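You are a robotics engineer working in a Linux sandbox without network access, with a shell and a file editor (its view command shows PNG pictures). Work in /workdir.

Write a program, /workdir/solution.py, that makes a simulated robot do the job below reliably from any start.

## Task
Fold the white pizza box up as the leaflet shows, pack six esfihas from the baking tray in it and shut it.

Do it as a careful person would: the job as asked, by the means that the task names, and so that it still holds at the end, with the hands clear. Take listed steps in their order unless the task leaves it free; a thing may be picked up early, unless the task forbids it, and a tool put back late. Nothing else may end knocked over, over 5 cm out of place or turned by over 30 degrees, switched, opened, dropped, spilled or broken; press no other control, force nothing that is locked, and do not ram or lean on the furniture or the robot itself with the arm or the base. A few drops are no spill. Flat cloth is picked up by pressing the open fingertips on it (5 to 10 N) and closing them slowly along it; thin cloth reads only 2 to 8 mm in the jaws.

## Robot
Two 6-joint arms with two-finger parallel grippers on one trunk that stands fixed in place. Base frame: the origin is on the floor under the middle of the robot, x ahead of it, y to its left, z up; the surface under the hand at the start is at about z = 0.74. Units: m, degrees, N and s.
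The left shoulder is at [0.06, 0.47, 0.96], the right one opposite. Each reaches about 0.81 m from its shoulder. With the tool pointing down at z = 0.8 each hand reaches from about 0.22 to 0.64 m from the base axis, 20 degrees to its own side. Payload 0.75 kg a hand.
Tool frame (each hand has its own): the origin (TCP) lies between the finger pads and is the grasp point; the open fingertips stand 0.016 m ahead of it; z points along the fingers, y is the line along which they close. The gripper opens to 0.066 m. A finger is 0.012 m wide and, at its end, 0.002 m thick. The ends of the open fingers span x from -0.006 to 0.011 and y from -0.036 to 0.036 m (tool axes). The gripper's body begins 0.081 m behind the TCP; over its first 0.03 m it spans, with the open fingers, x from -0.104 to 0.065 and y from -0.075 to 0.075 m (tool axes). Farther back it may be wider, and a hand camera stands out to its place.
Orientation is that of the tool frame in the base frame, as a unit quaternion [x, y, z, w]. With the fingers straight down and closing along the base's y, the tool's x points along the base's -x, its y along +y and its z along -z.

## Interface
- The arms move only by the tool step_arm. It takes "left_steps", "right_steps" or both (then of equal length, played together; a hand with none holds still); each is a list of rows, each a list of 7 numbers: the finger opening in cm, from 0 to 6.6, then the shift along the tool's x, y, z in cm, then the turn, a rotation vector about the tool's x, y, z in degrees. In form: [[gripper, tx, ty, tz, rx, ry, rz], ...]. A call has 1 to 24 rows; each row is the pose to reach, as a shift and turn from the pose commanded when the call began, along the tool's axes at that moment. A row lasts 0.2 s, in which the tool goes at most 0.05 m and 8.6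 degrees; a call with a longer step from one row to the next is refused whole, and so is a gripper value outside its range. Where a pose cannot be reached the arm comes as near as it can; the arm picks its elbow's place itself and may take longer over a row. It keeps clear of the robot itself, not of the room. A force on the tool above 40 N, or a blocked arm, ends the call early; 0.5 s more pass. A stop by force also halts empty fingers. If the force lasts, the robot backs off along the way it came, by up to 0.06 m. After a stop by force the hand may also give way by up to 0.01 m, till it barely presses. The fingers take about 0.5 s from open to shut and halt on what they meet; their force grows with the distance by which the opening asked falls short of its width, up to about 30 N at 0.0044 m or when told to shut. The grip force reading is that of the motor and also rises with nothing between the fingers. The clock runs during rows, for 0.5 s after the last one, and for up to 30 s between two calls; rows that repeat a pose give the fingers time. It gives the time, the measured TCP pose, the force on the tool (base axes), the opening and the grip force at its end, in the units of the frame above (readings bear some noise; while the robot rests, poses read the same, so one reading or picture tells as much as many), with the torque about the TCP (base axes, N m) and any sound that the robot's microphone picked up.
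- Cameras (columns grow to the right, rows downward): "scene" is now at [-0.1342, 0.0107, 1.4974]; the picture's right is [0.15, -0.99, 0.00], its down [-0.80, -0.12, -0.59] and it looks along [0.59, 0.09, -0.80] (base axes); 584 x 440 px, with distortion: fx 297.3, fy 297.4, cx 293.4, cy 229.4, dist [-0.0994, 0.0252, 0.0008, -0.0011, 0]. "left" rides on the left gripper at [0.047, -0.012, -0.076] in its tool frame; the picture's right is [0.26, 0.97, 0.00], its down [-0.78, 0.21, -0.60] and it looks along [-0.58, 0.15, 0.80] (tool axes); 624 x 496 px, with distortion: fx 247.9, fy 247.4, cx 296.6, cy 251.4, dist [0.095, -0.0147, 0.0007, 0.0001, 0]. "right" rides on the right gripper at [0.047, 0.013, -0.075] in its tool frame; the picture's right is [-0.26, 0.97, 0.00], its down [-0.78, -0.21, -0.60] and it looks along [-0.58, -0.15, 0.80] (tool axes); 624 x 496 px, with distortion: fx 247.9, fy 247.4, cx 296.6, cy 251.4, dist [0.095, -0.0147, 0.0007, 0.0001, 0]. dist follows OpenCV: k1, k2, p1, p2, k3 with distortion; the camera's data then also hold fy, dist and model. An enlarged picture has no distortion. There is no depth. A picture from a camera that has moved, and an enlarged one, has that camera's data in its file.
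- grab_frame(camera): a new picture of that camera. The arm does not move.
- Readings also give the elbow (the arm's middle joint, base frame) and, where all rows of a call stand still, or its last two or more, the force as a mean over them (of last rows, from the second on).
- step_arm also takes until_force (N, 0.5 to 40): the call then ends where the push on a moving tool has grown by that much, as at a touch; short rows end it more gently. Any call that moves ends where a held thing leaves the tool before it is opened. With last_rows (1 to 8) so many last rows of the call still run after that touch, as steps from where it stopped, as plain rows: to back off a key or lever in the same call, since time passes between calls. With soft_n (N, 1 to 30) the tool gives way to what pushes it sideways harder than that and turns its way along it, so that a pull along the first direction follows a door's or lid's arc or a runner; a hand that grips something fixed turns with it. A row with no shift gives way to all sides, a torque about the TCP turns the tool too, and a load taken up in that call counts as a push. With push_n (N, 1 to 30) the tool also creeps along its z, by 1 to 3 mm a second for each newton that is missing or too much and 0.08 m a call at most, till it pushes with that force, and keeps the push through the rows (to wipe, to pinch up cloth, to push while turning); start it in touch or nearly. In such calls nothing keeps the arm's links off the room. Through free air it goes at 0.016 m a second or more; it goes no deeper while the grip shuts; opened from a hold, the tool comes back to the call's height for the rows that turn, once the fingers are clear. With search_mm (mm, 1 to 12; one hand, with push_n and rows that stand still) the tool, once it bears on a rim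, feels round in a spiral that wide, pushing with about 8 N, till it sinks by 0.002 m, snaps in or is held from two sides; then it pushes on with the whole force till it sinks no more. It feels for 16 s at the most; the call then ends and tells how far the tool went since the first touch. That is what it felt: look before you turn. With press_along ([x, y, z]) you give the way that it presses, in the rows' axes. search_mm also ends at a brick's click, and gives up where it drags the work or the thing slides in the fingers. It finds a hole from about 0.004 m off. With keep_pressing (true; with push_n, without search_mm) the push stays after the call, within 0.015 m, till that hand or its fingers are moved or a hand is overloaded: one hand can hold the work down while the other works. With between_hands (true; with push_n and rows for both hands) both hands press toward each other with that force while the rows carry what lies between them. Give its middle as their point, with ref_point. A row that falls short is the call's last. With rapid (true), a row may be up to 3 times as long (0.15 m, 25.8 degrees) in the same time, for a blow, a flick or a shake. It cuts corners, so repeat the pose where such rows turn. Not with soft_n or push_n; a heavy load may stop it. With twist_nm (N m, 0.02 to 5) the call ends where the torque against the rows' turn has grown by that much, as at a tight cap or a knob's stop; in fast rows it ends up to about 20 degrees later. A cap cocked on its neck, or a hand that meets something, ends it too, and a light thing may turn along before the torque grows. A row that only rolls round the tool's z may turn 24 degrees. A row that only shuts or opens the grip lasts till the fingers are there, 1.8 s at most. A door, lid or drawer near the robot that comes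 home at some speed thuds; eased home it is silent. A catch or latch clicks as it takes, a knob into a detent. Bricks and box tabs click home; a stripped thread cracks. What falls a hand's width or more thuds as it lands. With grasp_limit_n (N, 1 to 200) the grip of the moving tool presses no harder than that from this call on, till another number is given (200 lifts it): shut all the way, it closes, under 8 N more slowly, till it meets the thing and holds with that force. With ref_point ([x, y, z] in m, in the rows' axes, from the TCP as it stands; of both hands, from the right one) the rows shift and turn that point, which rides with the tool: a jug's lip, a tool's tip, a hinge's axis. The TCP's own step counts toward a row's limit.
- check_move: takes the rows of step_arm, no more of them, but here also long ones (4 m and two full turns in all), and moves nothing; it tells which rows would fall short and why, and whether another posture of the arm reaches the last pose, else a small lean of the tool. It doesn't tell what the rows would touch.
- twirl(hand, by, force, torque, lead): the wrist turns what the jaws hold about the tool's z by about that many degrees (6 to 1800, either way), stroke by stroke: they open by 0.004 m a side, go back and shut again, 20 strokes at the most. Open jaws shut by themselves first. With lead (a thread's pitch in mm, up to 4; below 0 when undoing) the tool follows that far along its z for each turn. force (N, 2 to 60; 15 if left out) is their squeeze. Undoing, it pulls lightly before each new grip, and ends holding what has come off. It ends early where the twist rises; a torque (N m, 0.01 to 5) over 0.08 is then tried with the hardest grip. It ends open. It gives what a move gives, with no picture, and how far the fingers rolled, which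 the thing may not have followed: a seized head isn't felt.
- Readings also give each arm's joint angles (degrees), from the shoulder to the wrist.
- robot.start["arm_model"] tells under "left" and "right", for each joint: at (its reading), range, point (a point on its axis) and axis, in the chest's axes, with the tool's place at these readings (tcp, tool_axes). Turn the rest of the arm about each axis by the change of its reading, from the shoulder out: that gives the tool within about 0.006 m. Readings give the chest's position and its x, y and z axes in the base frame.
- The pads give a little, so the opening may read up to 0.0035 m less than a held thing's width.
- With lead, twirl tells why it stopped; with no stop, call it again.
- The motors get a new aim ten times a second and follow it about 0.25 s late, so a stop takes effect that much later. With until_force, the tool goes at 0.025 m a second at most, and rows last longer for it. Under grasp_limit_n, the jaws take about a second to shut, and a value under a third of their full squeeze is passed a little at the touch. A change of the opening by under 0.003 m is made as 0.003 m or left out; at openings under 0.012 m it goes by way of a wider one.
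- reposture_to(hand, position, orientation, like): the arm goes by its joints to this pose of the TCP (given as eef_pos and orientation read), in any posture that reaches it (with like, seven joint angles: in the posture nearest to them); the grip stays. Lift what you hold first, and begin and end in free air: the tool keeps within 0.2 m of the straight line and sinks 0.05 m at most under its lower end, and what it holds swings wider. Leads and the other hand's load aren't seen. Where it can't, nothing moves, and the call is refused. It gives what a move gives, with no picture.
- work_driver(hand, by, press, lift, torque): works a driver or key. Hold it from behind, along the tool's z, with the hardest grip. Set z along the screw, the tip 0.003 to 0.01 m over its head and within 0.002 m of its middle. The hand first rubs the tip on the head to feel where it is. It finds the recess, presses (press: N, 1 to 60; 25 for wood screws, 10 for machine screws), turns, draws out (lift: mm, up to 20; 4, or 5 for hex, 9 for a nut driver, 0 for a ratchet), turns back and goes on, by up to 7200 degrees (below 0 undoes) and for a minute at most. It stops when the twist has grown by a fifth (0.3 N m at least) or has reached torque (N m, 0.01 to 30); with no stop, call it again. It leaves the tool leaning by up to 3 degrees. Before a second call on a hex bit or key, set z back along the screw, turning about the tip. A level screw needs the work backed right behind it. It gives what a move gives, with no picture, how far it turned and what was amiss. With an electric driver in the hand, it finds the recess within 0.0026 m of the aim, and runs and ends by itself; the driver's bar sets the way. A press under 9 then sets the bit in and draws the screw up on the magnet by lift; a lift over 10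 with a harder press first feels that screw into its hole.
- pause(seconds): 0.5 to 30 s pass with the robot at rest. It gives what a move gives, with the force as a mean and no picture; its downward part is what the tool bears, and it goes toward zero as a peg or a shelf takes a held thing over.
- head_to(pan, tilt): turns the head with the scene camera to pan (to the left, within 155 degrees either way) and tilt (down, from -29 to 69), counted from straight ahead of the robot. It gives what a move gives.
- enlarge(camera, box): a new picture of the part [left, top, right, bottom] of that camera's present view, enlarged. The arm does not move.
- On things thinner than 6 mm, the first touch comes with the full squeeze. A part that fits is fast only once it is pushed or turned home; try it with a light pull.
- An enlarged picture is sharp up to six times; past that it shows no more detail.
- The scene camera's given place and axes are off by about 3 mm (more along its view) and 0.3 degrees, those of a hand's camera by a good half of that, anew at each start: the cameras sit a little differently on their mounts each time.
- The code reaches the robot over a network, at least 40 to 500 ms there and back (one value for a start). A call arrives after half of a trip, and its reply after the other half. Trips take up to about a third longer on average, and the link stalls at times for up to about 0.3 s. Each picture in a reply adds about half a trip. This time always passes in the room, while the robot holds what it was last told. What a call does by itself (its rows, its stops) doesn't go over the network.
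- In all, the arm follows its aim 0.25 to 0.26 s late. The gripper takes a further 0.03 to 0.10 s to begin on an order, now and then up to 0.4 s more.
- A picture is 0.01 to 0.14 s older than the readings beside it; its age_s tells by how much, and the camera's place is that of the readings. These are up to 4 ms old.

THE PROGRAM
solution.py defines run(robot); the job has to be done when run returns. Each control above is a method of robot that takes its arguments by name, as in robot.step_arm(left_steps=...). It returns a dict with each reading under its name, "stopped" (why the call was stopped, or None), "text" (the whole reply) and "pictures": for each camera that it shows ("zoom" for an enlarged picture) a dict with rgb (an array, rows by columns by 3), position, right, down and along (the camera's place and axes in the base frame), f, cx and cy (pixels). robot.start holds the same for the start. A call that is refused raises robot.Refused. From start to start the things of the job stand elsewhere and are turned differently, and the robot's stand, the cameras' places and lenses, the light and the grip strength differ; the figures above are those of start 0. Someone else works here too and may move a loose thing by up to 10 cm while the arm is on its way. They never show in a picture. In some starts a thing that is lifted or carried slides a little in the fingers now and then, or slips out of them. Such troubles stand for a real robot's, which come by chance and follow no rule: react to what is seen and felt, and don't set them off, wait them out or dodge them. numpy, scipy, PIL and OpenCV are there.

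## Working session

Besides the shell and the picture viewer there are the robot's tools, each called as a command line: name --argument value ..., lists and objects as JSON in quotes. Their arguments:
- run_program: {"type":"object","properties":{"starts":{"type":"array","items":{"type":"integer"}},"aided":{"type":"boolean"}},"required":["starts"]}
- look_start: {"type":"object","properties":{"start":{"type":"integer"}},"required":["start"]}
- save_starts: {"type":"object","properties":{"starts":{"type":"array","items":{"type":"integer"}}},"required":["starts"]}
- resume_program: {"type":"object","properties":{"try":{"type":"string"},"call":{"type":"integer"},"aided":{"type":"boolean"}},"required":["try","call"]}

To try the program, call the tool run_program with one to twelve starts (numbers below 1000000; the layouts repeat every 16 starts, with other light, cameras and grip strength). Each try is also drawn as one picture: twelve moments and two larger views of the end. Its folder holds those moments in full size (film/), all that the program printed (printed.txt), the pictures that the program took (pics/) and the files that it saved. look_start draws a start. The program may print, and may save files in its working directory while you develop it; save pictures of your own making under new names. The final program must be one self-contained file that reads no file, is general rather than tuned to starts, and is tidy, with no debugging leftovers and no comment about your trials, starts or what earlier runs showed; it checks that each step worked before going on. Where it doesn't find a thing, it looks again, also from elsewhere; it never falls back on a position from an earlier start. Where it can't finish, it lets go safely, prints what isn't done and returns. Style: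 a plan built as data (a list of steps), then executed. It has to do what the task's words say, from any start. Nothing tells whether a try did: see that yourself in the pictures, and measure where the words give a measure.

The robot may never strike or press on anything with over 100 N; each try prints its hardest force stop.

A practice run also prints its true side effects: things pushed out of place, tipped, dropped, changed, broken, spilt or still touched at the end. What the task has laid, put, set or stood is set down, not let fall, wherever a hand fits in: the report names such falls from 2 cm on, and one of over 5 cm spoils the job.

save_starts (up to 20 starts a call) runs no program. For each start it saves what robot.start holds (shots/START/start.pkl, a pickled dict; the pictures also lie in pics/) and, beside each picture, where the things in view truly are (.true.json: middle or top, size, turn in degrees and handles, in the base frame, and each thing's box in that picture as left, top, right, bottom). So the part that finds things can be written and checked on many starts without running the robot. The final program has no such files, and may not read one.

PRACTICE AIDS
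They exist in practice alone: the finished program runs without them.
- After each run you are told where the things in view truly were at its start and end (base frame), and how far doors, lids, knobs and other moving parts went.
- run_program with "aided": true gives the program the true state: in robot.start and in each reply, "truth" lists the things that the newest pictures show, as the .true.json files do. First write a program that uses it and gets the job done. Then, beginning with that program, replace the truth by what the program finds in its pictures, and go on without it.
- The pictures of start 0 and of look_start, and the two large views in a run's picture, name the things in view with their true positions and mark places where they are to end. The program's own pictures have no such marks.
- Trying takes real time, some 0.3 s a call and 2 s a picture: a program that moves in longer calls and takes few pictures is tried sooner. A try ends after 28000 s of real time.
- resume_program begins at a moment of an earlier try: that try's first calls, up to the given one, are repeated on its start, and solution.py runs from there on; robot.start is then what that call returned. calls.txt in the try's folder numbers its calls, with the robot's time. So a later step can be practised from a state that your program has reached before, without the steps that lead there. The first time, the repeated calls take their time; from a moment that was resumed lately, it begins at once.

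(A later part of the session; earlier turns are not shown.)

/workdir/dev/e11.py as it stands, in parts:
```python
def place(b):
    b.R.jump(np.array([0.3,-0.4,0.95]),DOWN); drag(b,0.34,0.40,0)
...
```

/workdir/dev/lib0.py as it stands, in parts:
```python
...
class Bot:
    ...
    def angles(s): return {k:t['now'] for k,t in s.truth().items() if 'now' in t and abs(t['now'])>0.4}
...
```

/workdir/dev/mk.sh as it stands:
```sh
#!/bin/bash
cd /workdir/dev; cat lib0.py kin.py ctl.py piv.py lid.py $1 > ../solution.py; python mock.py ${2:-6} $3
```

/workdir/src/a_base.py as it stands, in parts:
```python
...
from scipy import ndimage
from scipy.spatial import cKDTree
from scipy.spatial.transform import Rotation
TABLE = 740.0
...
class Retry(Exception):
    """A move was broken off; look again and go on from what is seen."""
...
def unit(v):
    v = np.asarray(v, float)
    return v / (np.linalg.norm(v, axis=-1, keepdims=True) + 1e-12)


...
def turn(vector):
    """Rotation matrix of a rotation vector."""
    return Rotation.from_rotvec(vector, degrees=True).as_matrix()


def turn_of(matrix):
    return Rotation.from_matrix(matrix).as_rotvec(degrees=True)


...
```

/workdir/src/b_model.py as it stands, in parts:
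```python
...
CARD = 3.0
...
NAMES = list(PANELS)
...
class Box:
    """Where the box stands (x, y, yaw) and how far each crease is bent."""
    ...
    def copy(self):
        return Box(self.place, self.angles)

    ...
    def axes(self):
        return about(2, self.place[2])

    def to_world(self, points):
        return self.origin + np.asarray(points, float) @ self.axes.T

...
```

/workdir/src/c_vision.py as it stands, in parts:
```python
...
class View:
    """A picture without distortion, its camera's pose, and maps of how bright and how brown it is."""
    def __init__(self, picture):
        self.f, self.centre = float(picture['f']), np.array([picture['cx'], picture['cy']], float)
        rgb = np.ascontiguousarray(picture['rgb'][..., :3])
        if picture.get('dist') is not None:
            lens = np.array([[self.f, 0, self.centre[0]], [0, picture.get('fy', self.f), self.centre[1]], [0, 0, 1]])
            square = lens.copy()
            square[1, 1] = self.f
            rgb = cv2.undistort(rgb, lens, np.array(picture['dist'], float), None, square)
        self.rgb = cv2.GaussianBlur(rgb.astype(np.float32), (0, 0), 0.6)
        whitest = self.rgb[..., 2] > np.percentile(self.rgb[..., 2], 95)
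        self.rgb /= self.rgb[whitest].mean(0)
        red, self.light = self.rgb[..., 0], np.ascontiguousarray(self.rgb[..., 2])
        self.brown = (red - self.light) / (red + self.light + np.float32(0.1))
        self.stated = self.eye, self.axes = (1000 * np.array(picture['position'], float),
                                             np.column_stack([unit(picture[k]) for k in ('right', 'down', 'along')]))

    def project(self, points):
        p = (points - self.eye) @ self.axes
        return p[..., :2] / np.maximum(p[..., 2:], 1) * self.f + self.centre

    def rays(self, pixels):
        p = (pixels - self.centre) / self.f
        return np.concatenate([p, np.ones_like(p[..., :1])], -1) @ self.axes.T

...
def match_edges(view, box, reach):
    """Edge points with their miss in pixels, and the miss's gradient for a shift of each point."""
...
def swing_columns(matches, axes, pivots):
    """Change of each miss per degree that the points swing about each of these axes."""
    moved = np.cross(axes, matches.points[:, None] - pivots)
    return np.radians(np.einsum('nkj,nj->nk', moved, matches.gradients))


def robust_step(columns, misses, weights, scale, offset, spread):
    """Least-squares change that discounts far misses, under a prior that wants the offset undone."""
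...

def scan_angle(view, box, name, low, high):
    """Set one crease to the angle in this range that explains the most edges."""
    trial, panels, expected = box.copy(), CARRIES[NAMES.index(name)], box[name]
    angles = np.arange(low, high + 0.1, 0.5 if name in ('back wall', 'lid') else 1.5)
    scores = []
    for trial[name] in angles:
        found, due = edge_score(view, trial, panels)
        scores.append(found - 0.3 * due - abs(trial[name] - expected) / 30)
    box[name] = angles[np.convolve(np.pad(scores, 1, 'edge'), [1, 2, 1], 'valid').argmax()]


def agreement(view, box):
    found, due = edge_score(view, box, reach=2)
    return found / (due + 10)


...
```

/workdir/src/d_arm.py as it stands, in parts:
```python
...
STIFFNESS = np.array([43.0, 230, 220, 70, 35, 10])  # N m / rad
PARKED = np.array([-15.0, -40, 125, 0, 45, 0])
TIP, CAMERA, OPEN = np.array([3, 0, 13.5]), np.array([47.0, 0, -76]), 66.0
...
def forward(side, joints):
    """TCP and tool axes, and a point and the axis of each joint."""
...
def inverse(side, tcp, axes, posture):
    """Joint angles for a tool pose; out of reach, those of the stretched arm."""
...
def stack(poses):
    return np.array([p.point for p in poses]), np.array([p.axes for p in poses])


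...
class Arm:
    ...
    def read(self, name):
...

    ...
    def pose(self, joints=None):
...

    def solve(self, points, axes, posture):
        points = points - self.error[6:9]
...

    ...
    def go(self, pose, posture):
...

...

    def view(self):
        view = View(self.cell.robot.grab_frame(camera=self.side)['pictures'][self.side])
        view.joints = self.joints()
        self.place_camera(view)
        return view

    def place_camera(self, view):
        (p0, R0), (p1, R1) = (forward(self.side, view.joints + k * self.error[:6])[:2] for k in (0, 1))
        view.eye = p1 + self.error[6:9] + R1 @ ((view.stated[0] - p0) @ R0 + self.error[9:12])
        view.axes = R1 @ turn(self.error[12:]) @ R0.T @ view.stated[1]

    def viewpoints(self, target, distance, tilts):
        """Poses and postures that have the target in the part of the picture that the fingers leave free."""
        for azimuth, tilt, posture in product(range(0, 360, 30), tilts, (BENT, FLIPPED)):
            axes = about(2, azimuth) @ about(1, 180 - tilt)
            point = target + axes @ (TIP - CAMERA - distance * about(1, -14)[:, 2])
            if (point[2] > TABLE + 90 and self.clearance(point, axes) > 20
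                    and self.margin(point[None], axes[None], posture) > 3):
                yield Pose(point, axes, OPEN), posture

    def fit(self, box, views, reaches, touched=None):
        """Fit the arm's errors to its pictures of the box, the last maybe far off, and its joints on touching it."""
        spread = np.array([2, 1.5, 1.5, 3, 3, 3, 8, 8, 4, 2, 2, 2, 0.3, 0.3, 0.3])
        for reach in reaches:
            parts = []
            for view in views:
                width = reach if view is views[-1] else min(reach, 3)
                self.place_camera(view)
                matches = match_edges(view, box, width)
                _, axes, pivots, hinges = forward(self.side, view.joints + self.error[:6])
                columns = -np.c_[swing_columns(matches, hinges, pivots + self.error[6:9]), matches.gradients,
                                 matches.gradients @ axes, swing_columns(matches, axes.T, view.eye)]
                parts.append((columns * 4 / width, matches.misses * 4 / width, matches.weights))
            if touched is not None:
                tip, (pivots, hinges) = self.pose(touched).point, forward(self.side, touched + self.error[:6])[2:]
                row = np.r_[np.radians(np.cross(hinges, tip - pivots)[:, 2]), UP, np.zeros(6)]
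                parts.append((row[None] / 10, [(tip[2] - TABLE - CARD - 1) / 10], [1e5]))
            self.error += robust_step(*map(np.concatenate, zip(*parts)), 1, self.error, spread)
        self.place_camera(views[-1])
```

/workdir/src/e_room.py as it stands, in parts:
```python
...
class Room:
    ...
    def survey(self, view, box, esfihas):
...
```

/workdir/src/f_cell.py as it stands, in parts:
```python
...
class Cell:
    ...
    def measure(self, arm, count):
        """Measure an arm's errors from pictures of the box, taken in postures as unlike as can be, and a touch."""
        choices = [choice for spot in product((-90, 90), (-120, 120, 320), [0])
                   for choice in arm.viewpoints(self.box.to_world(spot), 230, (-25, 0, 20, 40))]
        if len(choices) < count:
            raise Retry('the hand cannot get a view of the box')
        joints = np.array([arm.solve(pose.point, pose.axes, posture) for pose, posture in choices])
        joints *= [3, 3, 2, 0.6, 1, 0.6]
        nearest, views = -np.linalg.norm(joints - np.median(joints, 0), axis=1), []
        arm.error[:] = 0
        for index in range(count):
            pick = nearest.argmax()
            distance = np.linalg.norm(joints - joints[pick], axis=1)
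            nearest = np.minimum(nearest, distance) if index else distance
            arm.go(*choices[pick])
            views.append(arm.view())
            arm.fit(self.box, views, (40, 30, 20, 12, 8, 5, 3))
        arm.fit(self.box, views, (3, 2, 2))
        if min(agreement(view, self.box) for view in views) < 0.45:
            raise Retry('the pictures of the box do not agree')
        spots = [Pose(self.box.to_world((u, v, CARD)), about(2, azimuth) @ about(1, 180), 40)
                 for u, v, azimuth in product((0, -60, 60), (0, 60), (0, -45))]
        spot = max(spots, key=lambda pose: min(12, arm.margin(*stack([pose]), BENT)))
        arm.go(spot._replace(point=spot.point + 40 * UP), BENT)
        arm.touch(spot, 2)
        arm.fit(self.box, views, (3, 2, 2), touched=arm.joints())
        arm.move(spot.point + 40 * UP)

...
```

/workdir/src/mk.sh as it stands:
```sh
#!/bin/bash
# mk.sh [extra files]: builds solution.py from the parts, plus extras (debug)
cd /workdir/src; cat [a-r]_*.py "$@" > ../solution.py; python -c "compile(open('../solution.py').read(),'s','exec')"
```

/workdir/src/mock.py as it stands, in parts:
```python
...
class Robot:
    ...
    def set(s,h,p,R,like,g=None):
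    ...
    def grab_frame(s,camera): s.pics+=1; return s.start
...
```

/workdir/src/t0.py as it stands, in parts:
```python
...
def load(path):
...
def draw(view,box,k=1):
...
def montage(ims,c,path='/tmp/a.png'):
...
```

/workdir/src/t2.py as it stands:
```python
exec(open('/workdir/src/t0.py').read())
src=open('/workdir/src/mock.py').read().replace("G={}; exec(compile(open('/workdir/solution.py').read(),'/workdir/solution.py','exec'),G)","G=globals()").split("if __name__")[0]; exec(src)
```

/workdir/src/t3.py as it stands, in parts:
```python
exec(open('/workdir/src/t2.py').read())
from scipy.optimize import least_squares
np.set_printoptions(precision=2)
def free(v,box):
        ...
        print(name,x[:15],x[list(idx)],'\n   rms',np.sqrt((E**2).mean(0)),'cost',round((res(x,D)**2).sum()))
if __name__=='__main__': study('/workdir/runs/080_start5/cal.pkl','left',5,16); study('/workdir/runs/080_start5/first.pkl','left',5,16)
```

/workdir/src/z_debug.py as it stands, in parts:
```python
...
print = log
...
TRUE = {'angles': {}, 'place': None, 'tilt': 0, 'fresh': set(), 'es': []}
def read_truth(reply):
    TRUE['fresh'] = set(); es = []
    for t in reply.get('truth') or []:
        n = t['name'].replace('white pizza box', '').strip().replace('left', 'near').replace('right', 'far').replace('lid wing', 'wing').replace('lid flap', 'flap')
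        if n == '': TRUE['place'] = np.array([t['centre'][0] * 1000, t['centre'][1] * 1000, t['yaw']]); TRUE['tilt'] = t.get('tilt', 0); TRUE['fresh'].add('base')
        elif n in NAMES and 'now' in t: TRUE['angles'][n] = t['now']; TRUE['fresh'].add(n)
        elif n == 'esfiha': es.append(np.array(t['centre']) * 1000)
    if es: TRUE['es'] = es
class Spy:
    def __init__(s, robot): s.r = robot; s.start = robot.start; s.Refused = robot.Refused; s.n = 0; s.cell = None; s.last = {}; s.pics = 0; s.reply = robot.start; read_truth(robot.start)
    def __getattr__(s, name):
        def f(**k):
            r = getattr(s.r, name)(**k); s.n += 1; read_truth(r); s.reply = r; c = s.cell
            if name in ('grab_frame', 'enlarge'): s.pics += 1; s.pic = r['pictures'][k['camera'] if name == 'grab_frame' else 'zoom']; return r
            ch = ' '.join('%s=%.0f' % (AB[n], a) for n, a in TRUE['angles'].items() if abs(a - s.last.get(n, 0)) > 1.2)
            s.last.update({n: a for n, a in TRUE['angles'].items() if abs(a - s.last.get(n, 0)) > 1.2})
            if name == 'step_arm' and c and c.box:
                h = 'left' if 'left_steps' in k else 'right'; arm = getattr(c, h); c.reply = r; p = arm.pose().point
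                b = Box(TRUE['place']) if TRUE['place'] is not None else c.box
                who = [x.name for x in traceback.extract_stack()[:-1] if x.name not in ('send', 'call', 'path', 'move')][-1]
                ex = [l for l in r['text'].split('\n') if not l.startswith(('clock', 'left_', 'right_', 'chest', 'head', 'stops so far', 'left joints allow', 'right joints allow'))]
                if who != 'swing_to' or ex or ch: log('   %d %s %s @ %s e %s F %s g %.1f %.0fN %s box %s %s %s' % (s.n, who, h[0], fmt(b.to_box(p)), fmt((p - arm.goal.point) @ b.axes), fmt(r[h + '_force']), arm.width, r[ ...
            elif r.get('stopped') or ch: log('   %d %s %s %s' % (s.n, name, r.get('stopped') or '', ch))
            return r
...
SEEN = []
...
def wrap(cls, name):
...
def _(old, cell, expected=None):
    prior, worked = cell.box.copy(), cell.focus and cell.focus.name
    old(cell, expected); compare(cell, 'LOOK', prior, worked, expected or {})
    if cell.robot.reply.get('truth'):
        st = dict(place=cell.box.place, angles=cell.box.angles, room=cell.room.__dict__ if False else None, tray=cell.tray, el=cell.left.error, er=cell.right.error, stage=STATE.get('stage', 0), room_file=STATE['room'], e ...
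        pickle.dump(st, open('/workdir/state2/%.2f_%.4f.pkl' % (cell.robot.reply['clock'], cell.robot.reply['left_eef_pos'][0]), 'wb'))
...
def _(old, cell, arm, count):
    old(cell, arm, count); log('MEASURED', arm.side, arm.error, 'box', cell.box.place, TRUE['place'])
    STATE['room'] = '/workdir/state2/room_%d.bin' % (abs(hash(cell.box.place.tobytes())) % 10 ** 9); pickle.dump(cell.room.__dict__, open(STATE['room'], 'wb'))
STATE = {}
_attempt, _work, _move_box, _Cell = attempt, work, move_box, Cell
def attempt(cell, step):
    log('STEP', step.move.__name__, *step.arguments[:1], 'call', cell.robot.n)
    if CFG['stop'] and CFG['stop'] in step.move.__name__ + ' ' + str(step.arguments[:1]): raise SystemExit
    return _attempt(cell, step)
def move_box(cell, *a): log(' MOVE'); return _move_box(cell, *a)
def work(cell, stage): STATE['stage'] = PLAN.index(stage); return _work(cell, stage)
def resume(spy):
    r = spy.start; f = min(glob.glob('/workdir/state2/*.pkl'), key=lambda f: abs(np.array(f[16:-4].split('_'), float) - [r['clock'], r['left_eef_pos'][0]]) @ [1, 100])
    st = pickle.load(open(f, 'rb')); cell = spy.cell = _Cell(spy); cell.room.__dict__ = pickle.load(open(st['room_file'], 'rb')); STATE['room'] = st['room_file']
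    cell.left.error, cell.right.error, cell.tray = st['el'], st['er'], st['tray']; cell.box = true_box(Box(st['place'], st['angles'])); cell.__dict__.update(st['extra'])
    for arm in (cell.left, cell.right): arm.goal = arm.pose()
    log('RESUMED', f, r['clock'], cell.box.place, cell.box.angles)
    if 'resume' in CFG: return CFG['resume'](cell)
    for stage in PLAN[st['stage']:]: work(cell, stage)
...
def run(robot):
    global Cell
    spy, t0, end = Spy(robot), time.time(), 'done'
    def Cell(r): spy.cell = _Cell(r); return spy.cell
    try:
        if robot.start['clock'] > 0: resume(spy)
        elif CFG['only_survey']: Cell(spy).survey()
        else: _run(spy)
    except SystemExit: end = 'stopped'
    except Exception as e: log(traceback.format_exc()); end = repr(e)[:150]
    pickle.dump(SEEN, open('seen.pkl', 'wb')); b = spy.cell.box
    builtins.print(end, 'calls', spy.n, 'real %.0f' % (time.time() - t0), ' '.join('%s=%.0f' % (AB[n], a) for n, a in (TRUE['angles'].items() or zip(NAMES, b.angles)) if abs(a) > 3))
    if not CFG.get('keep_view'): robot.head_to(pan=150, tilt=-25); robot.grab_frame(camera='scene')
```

```bash
cd /workdir/src; python - <<'E'
s=open('z_debug.py').read()
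s=s.replace("read_truth(r); s.reply = r; c = s.cell","read_truth(r); c = s.cell")
s=s.replace("            ch = ' '.join(","            s.reply = r\n            ch = ' '.join(")
s=s.replace("if cell.robot.reply.get('truth'):","if TRUE['place'] is not None:")
s=s.replace("STATE = {}\n","""STATE = {}
VIEWS = []
@wrap(Arm, 'view')
def _(old, arm):
    v = old(arm); b = arm.cell.box
    VIEWS.append(dict(pic=arm.cell.robot.pics, n=arm.cell.robot.n, side=arm.side, joints=v.joints, error=arm.error.copy(), place=b.place.copy(), angles=b.angles.copy(), true=(TRUE['place'], dict(TRUE['angles']), set(TRUE['fresh']), list(TRUE['es'])))); return v
""")
s=s.replace("pickle.dump(SEEN, open('seen.pkl', 'wb'));","pickle.dump(SEEN, open('seen.pkl', 'wb')); pickle.dump(VIEWS, open('views.pkl', 'wb'));")
open('z_debug.py','w').write(s)
E
cat > t7.py <<'E'
exec(open('/workdir/src/t2.py').read())
def rundir(r): return glob.glob('/workdir/runs/%s*'%r)[0]
def pics(r): return [f for f in sorted(glob.glob(rundir(r)+'/pics/*.png'),key=lambda f:int(f.split('/')[-1].split('_')[0])) if '/000_' not in f]
CELL=Cell(Robot(0))
def get_view(r,rec,error=None):
    v=View(load(pics(r)[rec['pic']-1])); v.joints=rec['joints']; arm=getattr(CELL,rec.get('side','left')); arm.error=(rec['error'] if error is None else error).copy(); arm.place_camera(v); return v
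def views(r): return pickle.load(open(rundir(r)+'/views.pkl','rb'))
def seen(r): return pickle.load(open(rundir(r)+'/seen.pkl','rb'))
AB = {n: ''.join(w[0] for w in n.split()) for n in NAMES}; AB.update({'far wing': 'fW', 'near wing': 'nW'})
E
./mk.sh z_debug.py; python - <<'E'
from PIL import Image
import glob
fs=sorted(glob.glob('/workdir/runs/083_start6/pics/0*_left.png'))[1:]
W=Image.new('RGB',(4*416,2*331))
for i,f in enumerate(fs): W.paste(Image.open(f).resize((416,331)),(i%4*416,i//4*331))
W.save('/tmp/a.png')
E
```

```text
(no output)
```

View /tmp/a.png

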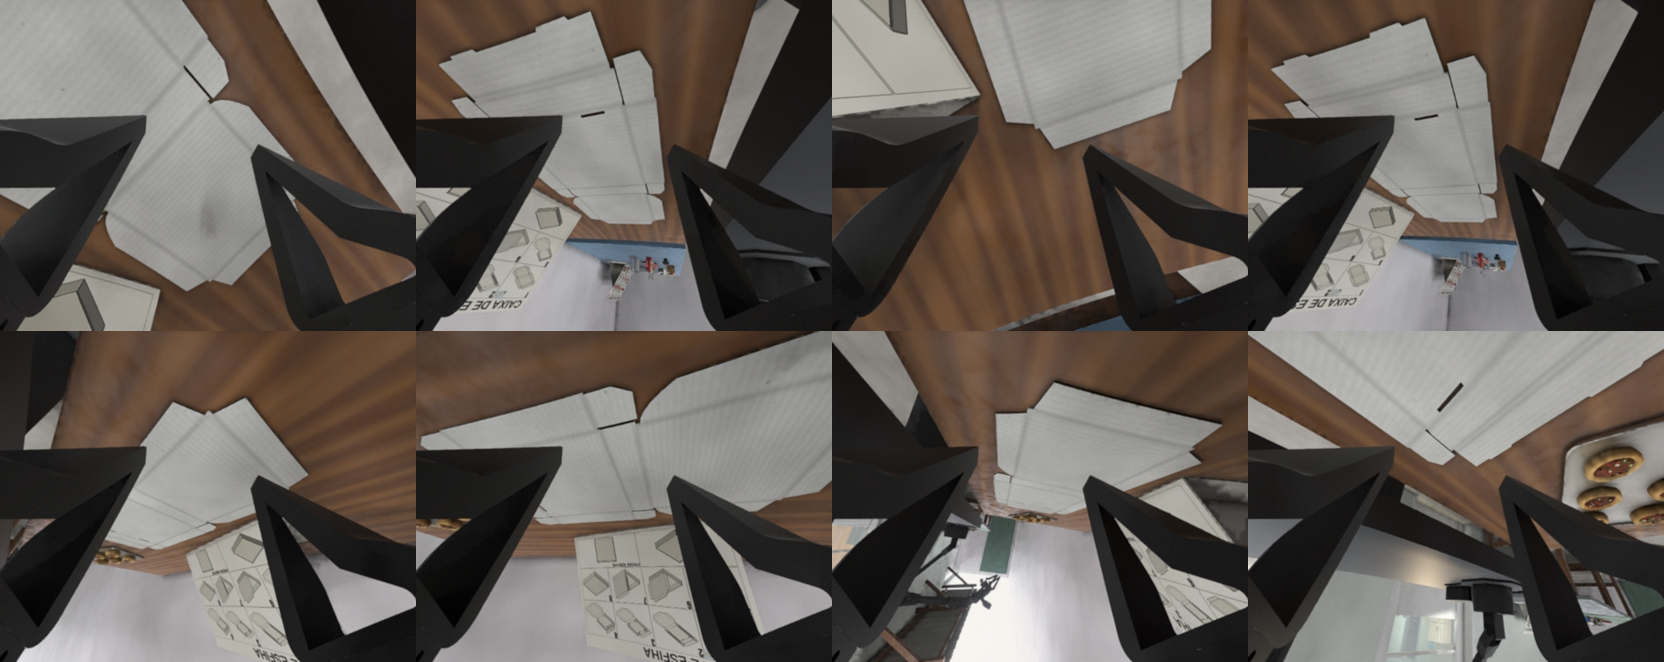

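```bash
cd /workdir/src; cat > /tmp/t.py <<'E'
exec(open('/workdir/src/t7.py').read())
r='083_start6'; s=Robot(6).start; p0=View(s['pictures']['left']); R0=Rotation.from_quat(s['left_orientation']).as_matrix(); t0=1000*np.array(s['left_eef_pos'])
Rc=R0.T@p0.axes; tc=(p0.eye-t0)@R0
cell=Cell(Robot(6)); cell.overview=lambda: View(pickle.load(open('/workdir/runs/083_start6/overview4.pkl','rb'))); cell.survey(); arm=cell.left; print(cell.box.place)
choices=[c for spot in product((-90, 90), (-120, 120, 320), [0]) for c in arm.viewpoints(cell.box.to_world(spot), 230, (-25, 0, 20, 40))]
joints = np.array([arm.solve(pose.point, pose.axes, posture) for pose, posture in choices]); J=joints.copy()
joints *= [3, 3, 2, 0.6, 1, 0.6]
nearest, V = -np.linalg.norm(joints - np.median(joints, 0), axis=1), []
for index,f in enumerate(pics(r)[1:9]):
    pick = nearest.argmax(); distance = np.linalg.norm(joints - joints[pick], axis=1); nearest = np.minimum(nearest, distance) if index else distance
    v=View(load(f)); R=v.axes@Rc.T; t=v.eye-R@tc; v.joints=inverse('left',t,R,choices[pick][1]); V.append(v)
    arm.fit(cell.box,V,(40, 30, 20, 12, 8, 5, 3)); print(v.joints,J[pick],arm.error,[round(agreement(w,cell.box),2) for w in V])
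montage([draw(v,cell.box) for v in V],3)
E
python /tmp/t.py
```

```text
[414.3 151.7   1.2]
[ 18.8  18.2 104.9  19.1  74.4  40.5] [ 18.9  19.  104.6  19.3  74.3  40.7] [-0.5  0.7  0.  -2.5  1.   3.4  4.  -1.9  0.1 -0.1 -0.2 -0.1 -0.  -0.  -0. ] [np.float64(0.93)]
[  70.2   55.2   35.7  167.1 -101.7  -54.2] [  69.7   58.3   32.5  164.4 -101.8  -51.8] [ 0.2  0.3  0.1 -1.7  1.1  4.1  7.5  9.6  0.6 -0.2 -1.7  2.4  0.3  0.1 -0. ] [np.float64(0.92), np.float64(0.82)]
[ -12.8   36.4   72.6 -160.4  -88.5 -140.5] [ -13.7   39.6   68.9 -162.2  -89.4 -136.7] [ 0.5 -0.1  0.4 -1.7  1.1  4.2 10.9  9.4 -0.3  0.8 -0.2  4.2  0.2  0.  -0. ] [np.float64(0.92), np.float64(0.82), np.float64(0.92)]
[ 70.3  61.9  23.8 -13.6 105.3 124.2] [ 69.7  58.3  32.5 -15.6 101.8 128.2] [ 0.4  0.4  0.1 -1.8  1.3  4.3 11.   4.5  4.1 -3.6  3.1  6.1  0.1  0.1 -0.1] [np.float64(0.93), np.float64(0.82), np.float64(0.92), np.float64(0.8)]
[ -29.8  -13.3  145.8 -151.4  -50.7   67.8] [ -29.4  -10.9  143.4 -153.6  -50.4   73.1] [ 0.8  0.4  0.2 -2.1  1.4  4.7 13.   6.4  2.8 -3.1  2.8  5.7 -0.   0.2 -0.1] [np.float64(0.86), np.float64(0.82), np.float64(0.92), np.float64(0.81), np.float64(0.69)]
[  44.8  -15.6  148.1  171.   -29.5 -159.9] [  42.   -14.4  146.8  171.4  -28.2 -161.1] [ 0.4  0.2  0.1 -1.9  1.4  4.1  6.2  7.4  0.3 -4.2 -2.   3.3 -0.2  0.2  0. ] [np.float64(0.92), np.float64(0.81), np.float64(0.67), np.float64(0.81), np.float64(0.83), np.float64(0.83)]
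[ -41.6   15.7  123.8   32.4   70.4 -153.7] [ -41.7   17.9  121.3   30.2   72.5 -149.2] [ 0.6 -0.1  0.2 -1.9  1.3  4.3  7.2  8.1  0.1 -3.5 -2.3  4.7 -0.4  0.1  0. ] [np.float64(0.91), np.float64(0.82), np.float64(0.84), np.float64(0.8), np.float64(0.83), np.float64(0.83), np.float64(0.84)]
[  45.3   41.2   63.5 -158.2  -81.1   67.3] [  45.    41.7   64.  -160.4  -80.2   70.6] [ 0.6 -0.1  0.2 -1.9  1.3  4.3  7.3  8.1  0.2 -3.4 -2.4  5.  -0.4  0.1  0. ] [np.float64(0.91), np.float64(0.82), np.float64(0.92), np.float64(0.8), np.float64(0.83), np.float64(0.83), np.float64(0.84), np.float64(0.17)]
```

View /tmp/a.png

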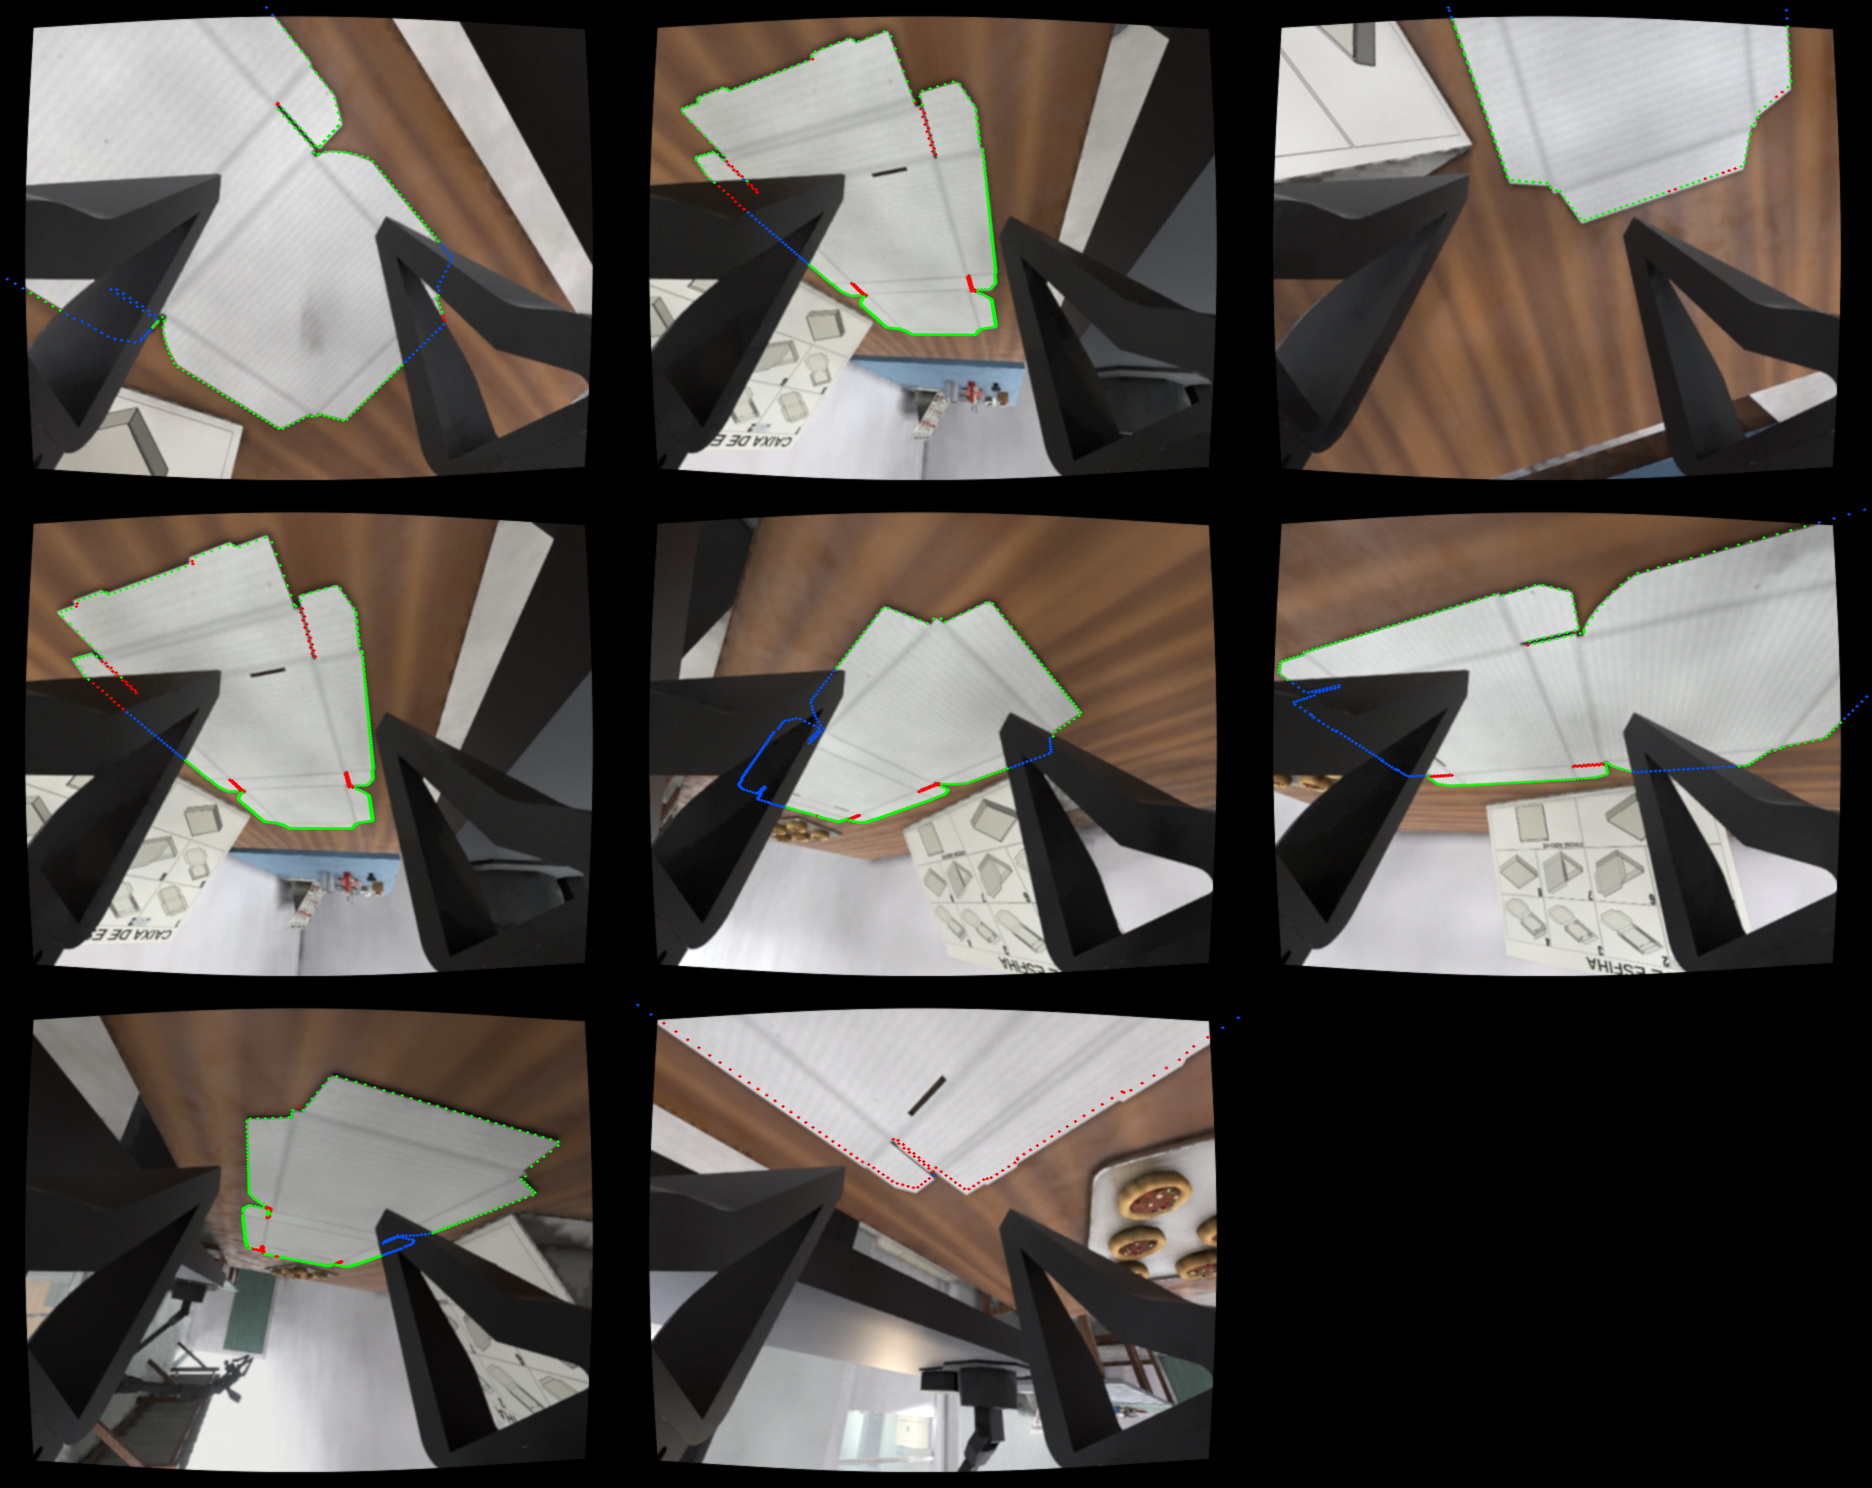

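```bash
cd /workdir/src; python - <<'E'
s=open('d_arm.py').read()
a=s.index("    def view(self):"); b=s.index("    def viewpoints")
s=s[:a]+'''    def view(self):
        view = View(self.cell.robot.grab_frame(camera=self.side)['pictures'][self.side])
        view.joints = self.joints()
        view.eye, view.axes = self.camera(view, self.error)
        return view

    def camera(self, view, error):
        """Where the camera was for this picture, if the arm has these errors."""
        (p0, R0), (p1, R1) = (forward(self.side, view.joints + k * error[:6])[:2] for k in (0, 1))
        return (p1 + error[6:9] + R1 @ ((view.stated[0] - p0) @ R0 + error[9:12]),
                R1 @ turn(error[12:]) @ R0.T @ view.stated[1])

'''+s[b:]
a=s.index("    def fit(self")
s=s[:a]+'''    def fit(self, views, touched=None):
        """Fit the arm's errors to aligned pictures and to its joints on touching the card; returns the worst miss."""
        def misses(error):
            cameras = [self.camera(view, error) for view in views]
            return np.array([view.firmness @ np.r_[eye - view.eye, turn_of(axes @ view.axes.T)]
                             for view, (eye, axes) in zip(views, cameras)])

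        def residuals(error):
            self.error = error
            height = 0 if touched is None else self.pose(touched).point[2] - TABLE - CARD - 1
            return np.r_[misses(error).ravel(), error / LIKELY_ERROR, height / 0.5]

        self.error = least_squares(residuals, self.error, diff_step=None, x_scale=LIKELY_ERROR, ftol=1e-4).x
        return np.linalg.norm(misses(self.error), axis=1).max()


'''
s=s.replace(", diff_step=None","")
s=s.replace("PARKED = np","LIKELY_ERROR = np.array([2, 1.5, 1.5, 3, 3, 3, 8, 8, 4, 2, 2, 2, 0.3, 0.3, 0.3])\nPARKED = np")
open('d_arm.py','w').write(s)
s=open('a_base.py').read()
s=s.replace("from scipy.spatial import cKDTree","from scipy.optimize import least_squares\nfrom scipy.spatial import cKDTree")
open('a_base.py','w').write(s)
s=open('c_vision.py').read()
s=s.replace('''def scan_angle(''','''def align_camera(view, box):
    """Move a view's camera until the box's edges fit, and note how firmly they hold it."""
    eye, axes = view.eye, view.axes
    for reach in (40, 30, 20, 12, 8, 5, 3, 2, 2):
        matches = match_edges(view, box, reach)
        columns = -np.c_[matches.gradients, swing_columns(matches, np.eye(3), view.eye)]
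        offset = np.r_[view.eye - eye, turn_of(view.axes @ axes.T)]
        change = robust_step(columns, matches.misses, matches.weights, 0.25 * reach, offset, np.repeat([12.0, 4], 3))
        view.eye, view.axes = view.eye + change[:3], turn(change[3:]) @ view.axes
    scatter = 4 * np.linalg.inv(columns.T * matches.weights @ columns + 1e-3 * np.eye(6))
    view.firmness = np.linalg.inv(np.linalg.cholesky(scatter + np.diag(np.repeat([0.7, 0.15], 3) ** 2)))
    return agreement(view, box) > 0.55


def scan_angle(''')
s=s.replace('''        whitest = self.rgb[..., 2] > np.percentile(self.rgb[..., 2], 95)
        self.rgb /= self.rgb[whitest].mean(0)
''','''        self.stated = self.eye, self.axes = (1000 * np.array(picture['position'], float),
                                             np.column_stack([unit(picture[k]) for k in ('right', 'down', 'along')]))
        # White is the brightest of what lies well below the horizon.
        pixels = np.stack(np.meshgrid(np.arange(0, rgb.shape[1], 3), np.arange(0, rgb.shape[0], 3)), -1)
        below = self.rgb[::3, ::3][unit(self.rays(pixels))[..., 2] < -0.35]
        self.rgb /= below[below[:, 2] >= np.percentile(below[:, 2], 95)].mean(0)
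''')
s=s.replace('''        self.brown = (red - self.light) / (red + self.light + np.float32(0.1))
        self.stated = self.eye, self.axes = (1000 * np.array(picture['position'], float),
                                             np.column_stack([unit(picture[k]) for k in ('right', 'down', 'along')]))
''','''        self.brown = (red - self.light) / (red + self.light + np.float32(0.1))
''')
open('c_vision.py','w').write(s)
s=open('f_cell.py').read()
a=s.index("        for index in range(count):"); b=s.index("        spots = [Pose")
s=s[:a]+'''        for index in range(count + 3):
            pick = nearest.argmax()
            distance = np.linalg.norm(joints - joints[pick], axis=1)
            nearest = np.minimum(nearest, distance) if index else distance
            arm.go(*choices[pick])
            view = arm.view()
            if align_camera(view, self.box):
                views.append(view)
                if arm.fit(views) > 8:
                    raise Retry('the box has moved')
            if len(views) == count:
                break
        else:
            raise Retry('the box is not seen')
'''+s[b:]
s=s.replace("arm.fit(self.box, views, (3, 2, 2), touched=arm.joints())","arm.fit(views, touched=arm.joints())")
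open('f_cell.py','w').write(s)
s=open('t7.py').read()
s=s.replace("arm.place_camera(v)","v.eye,v.axes=arm.camera(v,arm.error)")
open('t7.py','w').write(s)
s=open('/tmp/t.py').read()
s=s.replace("arm.fit(cell.box,V,(40, 30, 20, 12, 8, 5, 3)); print(v.joints,J[pick],arm.error,[round(agreement(w,cell.box),2) for w in V])","v.eye,v.axes=arm.camera(v,arm.error); t0_=time.time(); align_camera(v,cell.box); w=arm.fit(V); print(round(agreement(v,cell.box),2),round(w,1),arm.error,time.time()-t0_)")
s+='''
for v in V:
    e,A=arm.camera(v,arm.error); X=v.eye+v.axes@[0,-40,150]; print(e+A@[0,-40,150]-X, e-v.eye, np.round(turn_of(A@v.axes.T),2), np.linalg.norm(v.firmness@np.r_[e-v.eye,turn_of(A@v.axes.T)]))
'''
open('/tmp/t.py','w').write(s)
E
python /tmp/t.py; python - <<'E'
exec(open('/workdir/src/t3.py').read().split("if __name__")[0].replace("arm.place_camera(v)","v.eye,v.axes=arm.camera(v,arm.error)"))
for f,side in (('cal','left'),('cal','right')):
  rec,place,el,er,room=pickle.load(open('/workdir/runs/080_start5/%s.pkl'%f,'rb')); c=Cell(Robot(5)); arm=getattr(c,side); V=[]; box=Box(place)
  for s,p,q in rec:
    if s!=side: continue
    v=View(p); v.joints=q; v.eye,v.axes=arm.camera(v,arm.error); ok=align_camera(v,box)
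    if ok: V.append(v)
    print(ok,round(agreement(v,box),2),round(arm.fit(V),1),np.round(arm.error,1))
E
```

```text
[414.3 151.7   1.2]
0.93 0.3 [-0.5  0.7  0.  -2.5  0.9  3.4  3.9 -1.9  0.1 -0.1 -0.2 -0.1 -0.  -0.  -0. ] 0.06788897514343262
0.82 1.8 [ 0.8  0.1  0.4 -1.9  1.1  4.6 10.8 10.1  0.2 -0.3 -2.4  3.4  0.   0.1  0. ] 0.11689352989196777
0.92 2.0 [ 0.6 -0.   0.3 -1.9  1.2  4.4  9.3  8.7 -0.4 -0.5 -1.9  4.2  0.  -0.  -0. ] 0.0547027587890625
0.81 2.4 [ 0.6  0.2  0.2 -1.8  1.3  4.5  8.9  8.9  1.8 -1.5 -1.6  5.3  0.  -0.1 -0. ] 0.1064310073852539
0.83 2.3 [ 0.5  0.3  0.  -1.9  1.3  4.4  7.3  7.8  2.8 -2.8 -2.1  6.  -0.2  0.1  0. ] 0.11776208877563477
0.83 2.2 [ 0.6  0.3  0.  -1.9  1.3  4.4  7.1  8.   2.6 -2.7 -2.4  5.9 -0.2  0.1  0. ] 0.1287691593170166
0.84 2.6 [ 0.5  0.1  0.  -1.9  1.3  4.3  6.9  7.8  2.4 -2.9 -2.4  6.3 -0.3  0.1  0. ] 0.14052629470825195
0.78 2.9 [ 0.5  0.2  0.  -2.   1.3  4.3  7.4  7.8  2.8 -2.3 -2.3  6.3 -0.2  0.2  0. ] 0.11440348625183105
[-0.7  1.  -0.3] [ 0.1  1.3 -0.4] [-0.1  0.3 -0.1] 2.1960554446989557
[ 0.4 -1.   1.1] [ 1.1 -0.9  1.4] [-0.1  0.3  0. ] 1.7579425476094723
[ 0.3  2.1 -1.1] [ 1.2  3.5 -1.2] [-0.6  0.3 -0.2] 1.9369217250288695
[ 1.  -1.8  1. ] [ 1.3 -1.5  1.3] [-0.1  0.2 -0. ] 2.5617510520783515
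[ 0.   0.7 -1.1] [ 0.6  1.2 -1.1] [-0.2  0.3 -0. ] 2.141682940971761
[ 0.5  0.2 -0.6] [ 0.8  0.3 -0.3] [ 0.   0.1 -0.1] 1.402697888659977
[-0.1  0.7 -0.1] [ 0.5  1.  -0.5] [-0.2  0.3 -0.1] 2.3463330098542756
[-0.3 -1.6  2. ] [ 0.9 -1.8  1.3] [-0.   0.5 -0.2] 2.9229615552074626
True 0.91 0.2 [-0.6  0.2 -0.1  2.7 -0.7  1.   0.9  1.1 -0.5  0.   0.1  0.1  0.  -0.  -0. ]
True 0.89 1.0 [-0.3 -0.2  0.1  2.3 -0.1  1.6  5.   6.7 -1.4 -1.5 -2.1  1.9  0.2 -0.   0. ]
True 0.89 1.2 [-0.3 -0.1  0.3  2.3 -0.4  1.7  3.7  6.5 -1.  -2.4 -2.5  1.8  0.1 -0.   0. ]
True 0.83 1.7 [-0.4 -0.6  0.8  2.3 -0.5  1.6  4.8  4.1 -1.2 -2.  -1.   3.6  0.1  0.   0. ]
True 0.88 1.8 [-0.5 -0.5  0.6  2.4 -0.5  1.5  3.7  4.1  0.  -1.7 -1.4  4.   0.2 -0.1  0. ]
True 0.87 1.8 [-0.5 -0.2  0.4  2.3 -0.5  1.5  2.6  3.9  2.  -1.8 -2.   4.9  0.1 -0.1  0. ]
True 0.9 1.9 [-0.5 -0.2  0.4  2.3 -0.5  1.5  3.1  3.7  1.9 -1.5 -1.6  4.7  0.1 -0.   0. ]
True 0.9 2.0 [-0.6 -0.2  0.4  2.3 -0.4  1.5  3.   3.4  1.9 -1.6 -1.6  4.6  0.2 -0.1  0. ]
True 0.92 2.2 [-0.5 -0.2  0.4  2.3 -0.4  1.6  2.9  3.5  2.  -1.5 -1.7  4.6  0.2 -0.1  0. ]
True 0.83 2.4 [-0.5 -0.2  0.4  2.3 -0.4  1.5  2.8  3.4  2.5 -1.3 -1.7  5.2  0.2 -0.1  0. ]
True 0.94 2.5 [-0.5 -0.2  0.4  2.3 -0.4  1.6  3.3  3.3  1.2 -1.9 -1.7  4.   0.1 -0.1  0. ]
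True 0.91 2.6 [-0.5 -0.2  0.4  2.3 -0.4  1.6  3.5  3.4  1.3 -1.7 -1.7  3.9  0.1 -0.1  0. ]
True 0.9 2.5 [-0.5 -0.2  0.4  2.3 -0.5  1.6  3.5  3.3  1.1 -1.7 -1.8  4.   0.1 -0.1  0. ]
True 0.94 2.5 [-0.5 -0.2  0.4  2.3 -0.4  1.5  3.5  3.3  1.  -1.8 -1.7  3.8  0.1 -0.1  0. ]
True 0.87 2.6 [-0.5 -0.2  0.4  2.3 -0.4  1.5  3.5  3.3  1.1 -1.8 -1.6  3.8  0.1 -0.1  0. ]
True 0.92 2.8 [-0.5 -0.2  0.4  2.3 -0.4  1.5  3.6  3.1  1.  -1.8 -1.6  3.6  0.1 -0.   0. ]
True 0.85 2.8 [-0.5 -0.2  0.4  2.3 -0.4  1.5  3.6  3.1  0.9 -1.8 -1.5  3.6  0.1 -0.   0. ]
True 0.87 2.8 [-0.5 -0.2  0.4  2.3 -0.4  1.5  3.7  3.2  1.  -1.8 -1.6  3.6  0.1 -0.   0. ]
True 0.81 2.8 [-0.5 -0.2  0.4  2.3 -0.4  1.6  3.7  3.2  0.9 -1.8 -1.6  3.5  0.1 -0.   0. ]
True 0.84 3.0 [-0.5 -0.2  0.4  2.3 -0.4  1.5  3.7  3.   1.  -1.8 -1.4  3.4  0.1 -0.   0. ]
True 0.88 3.0 [-0.5 -0.2  0.4  2.3 -0.4  1.6  3.7  3.2  1.  -1.8 -1.6  3.3  0.1 -0.   0. ]
True 0.89 5.3 [-0.5 -0.2  0.4  2.3 -0.4  1.6  3.3  3.2  1.2 -1.8 -1.8  3.4  0.1 -0.   0. ]
True 0.87 5.8 [-0.6 -0.1  0.4  2.3 -0.3  1.4  3.1  2.6  1.3 -2.  -1.5  3.1  0.2  0.   0. ]
```

```bash
cd /workdir/src; python - <<'E'
s=open('z_debug.py').read()
s=s.replace("TRUE['place'] = np.array([t['centre'][0] * 1000, t['centre'][1] * 1000, t['yaw']]);","TRUE['place'] = np.array([t['centre'][0] * 1000, t['centre'][1] * 1000, t['yaw']]) + OFF;")
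s=s.replace("es.append(np.array(t['centre']) * 1000)","es.append(np.array(t['centre']) * 1000 + OFF * [1, 1, 0])")
s=s.replace("def read_truth","OFF = np.zeros(3)\ndef read_truth")
s=s.replace("    STATE['room'] = '/workdir/state2/room_","    if arm.side == 'left' and TRUE['place'] is not None: OFF[:] += cell.box.place - TRUE['place']; TRUE['place'] = cell.box.place.copy()\n    STATE['room'] = '/workdir/state2/room_")
s=s.replace("st = dict(place=","st = dict(off=OFF, place=")
s=s.replace("cell = spy.cell = _Cell(spy); cell.room","OFF[:] = st['off']; read_truth(r); cell = spy.cell = _Cell(spy); cell.room")
open('z_debug.py','w').write(s)
E
./mk.sh z_debug.py
```

```text
(no output)
```

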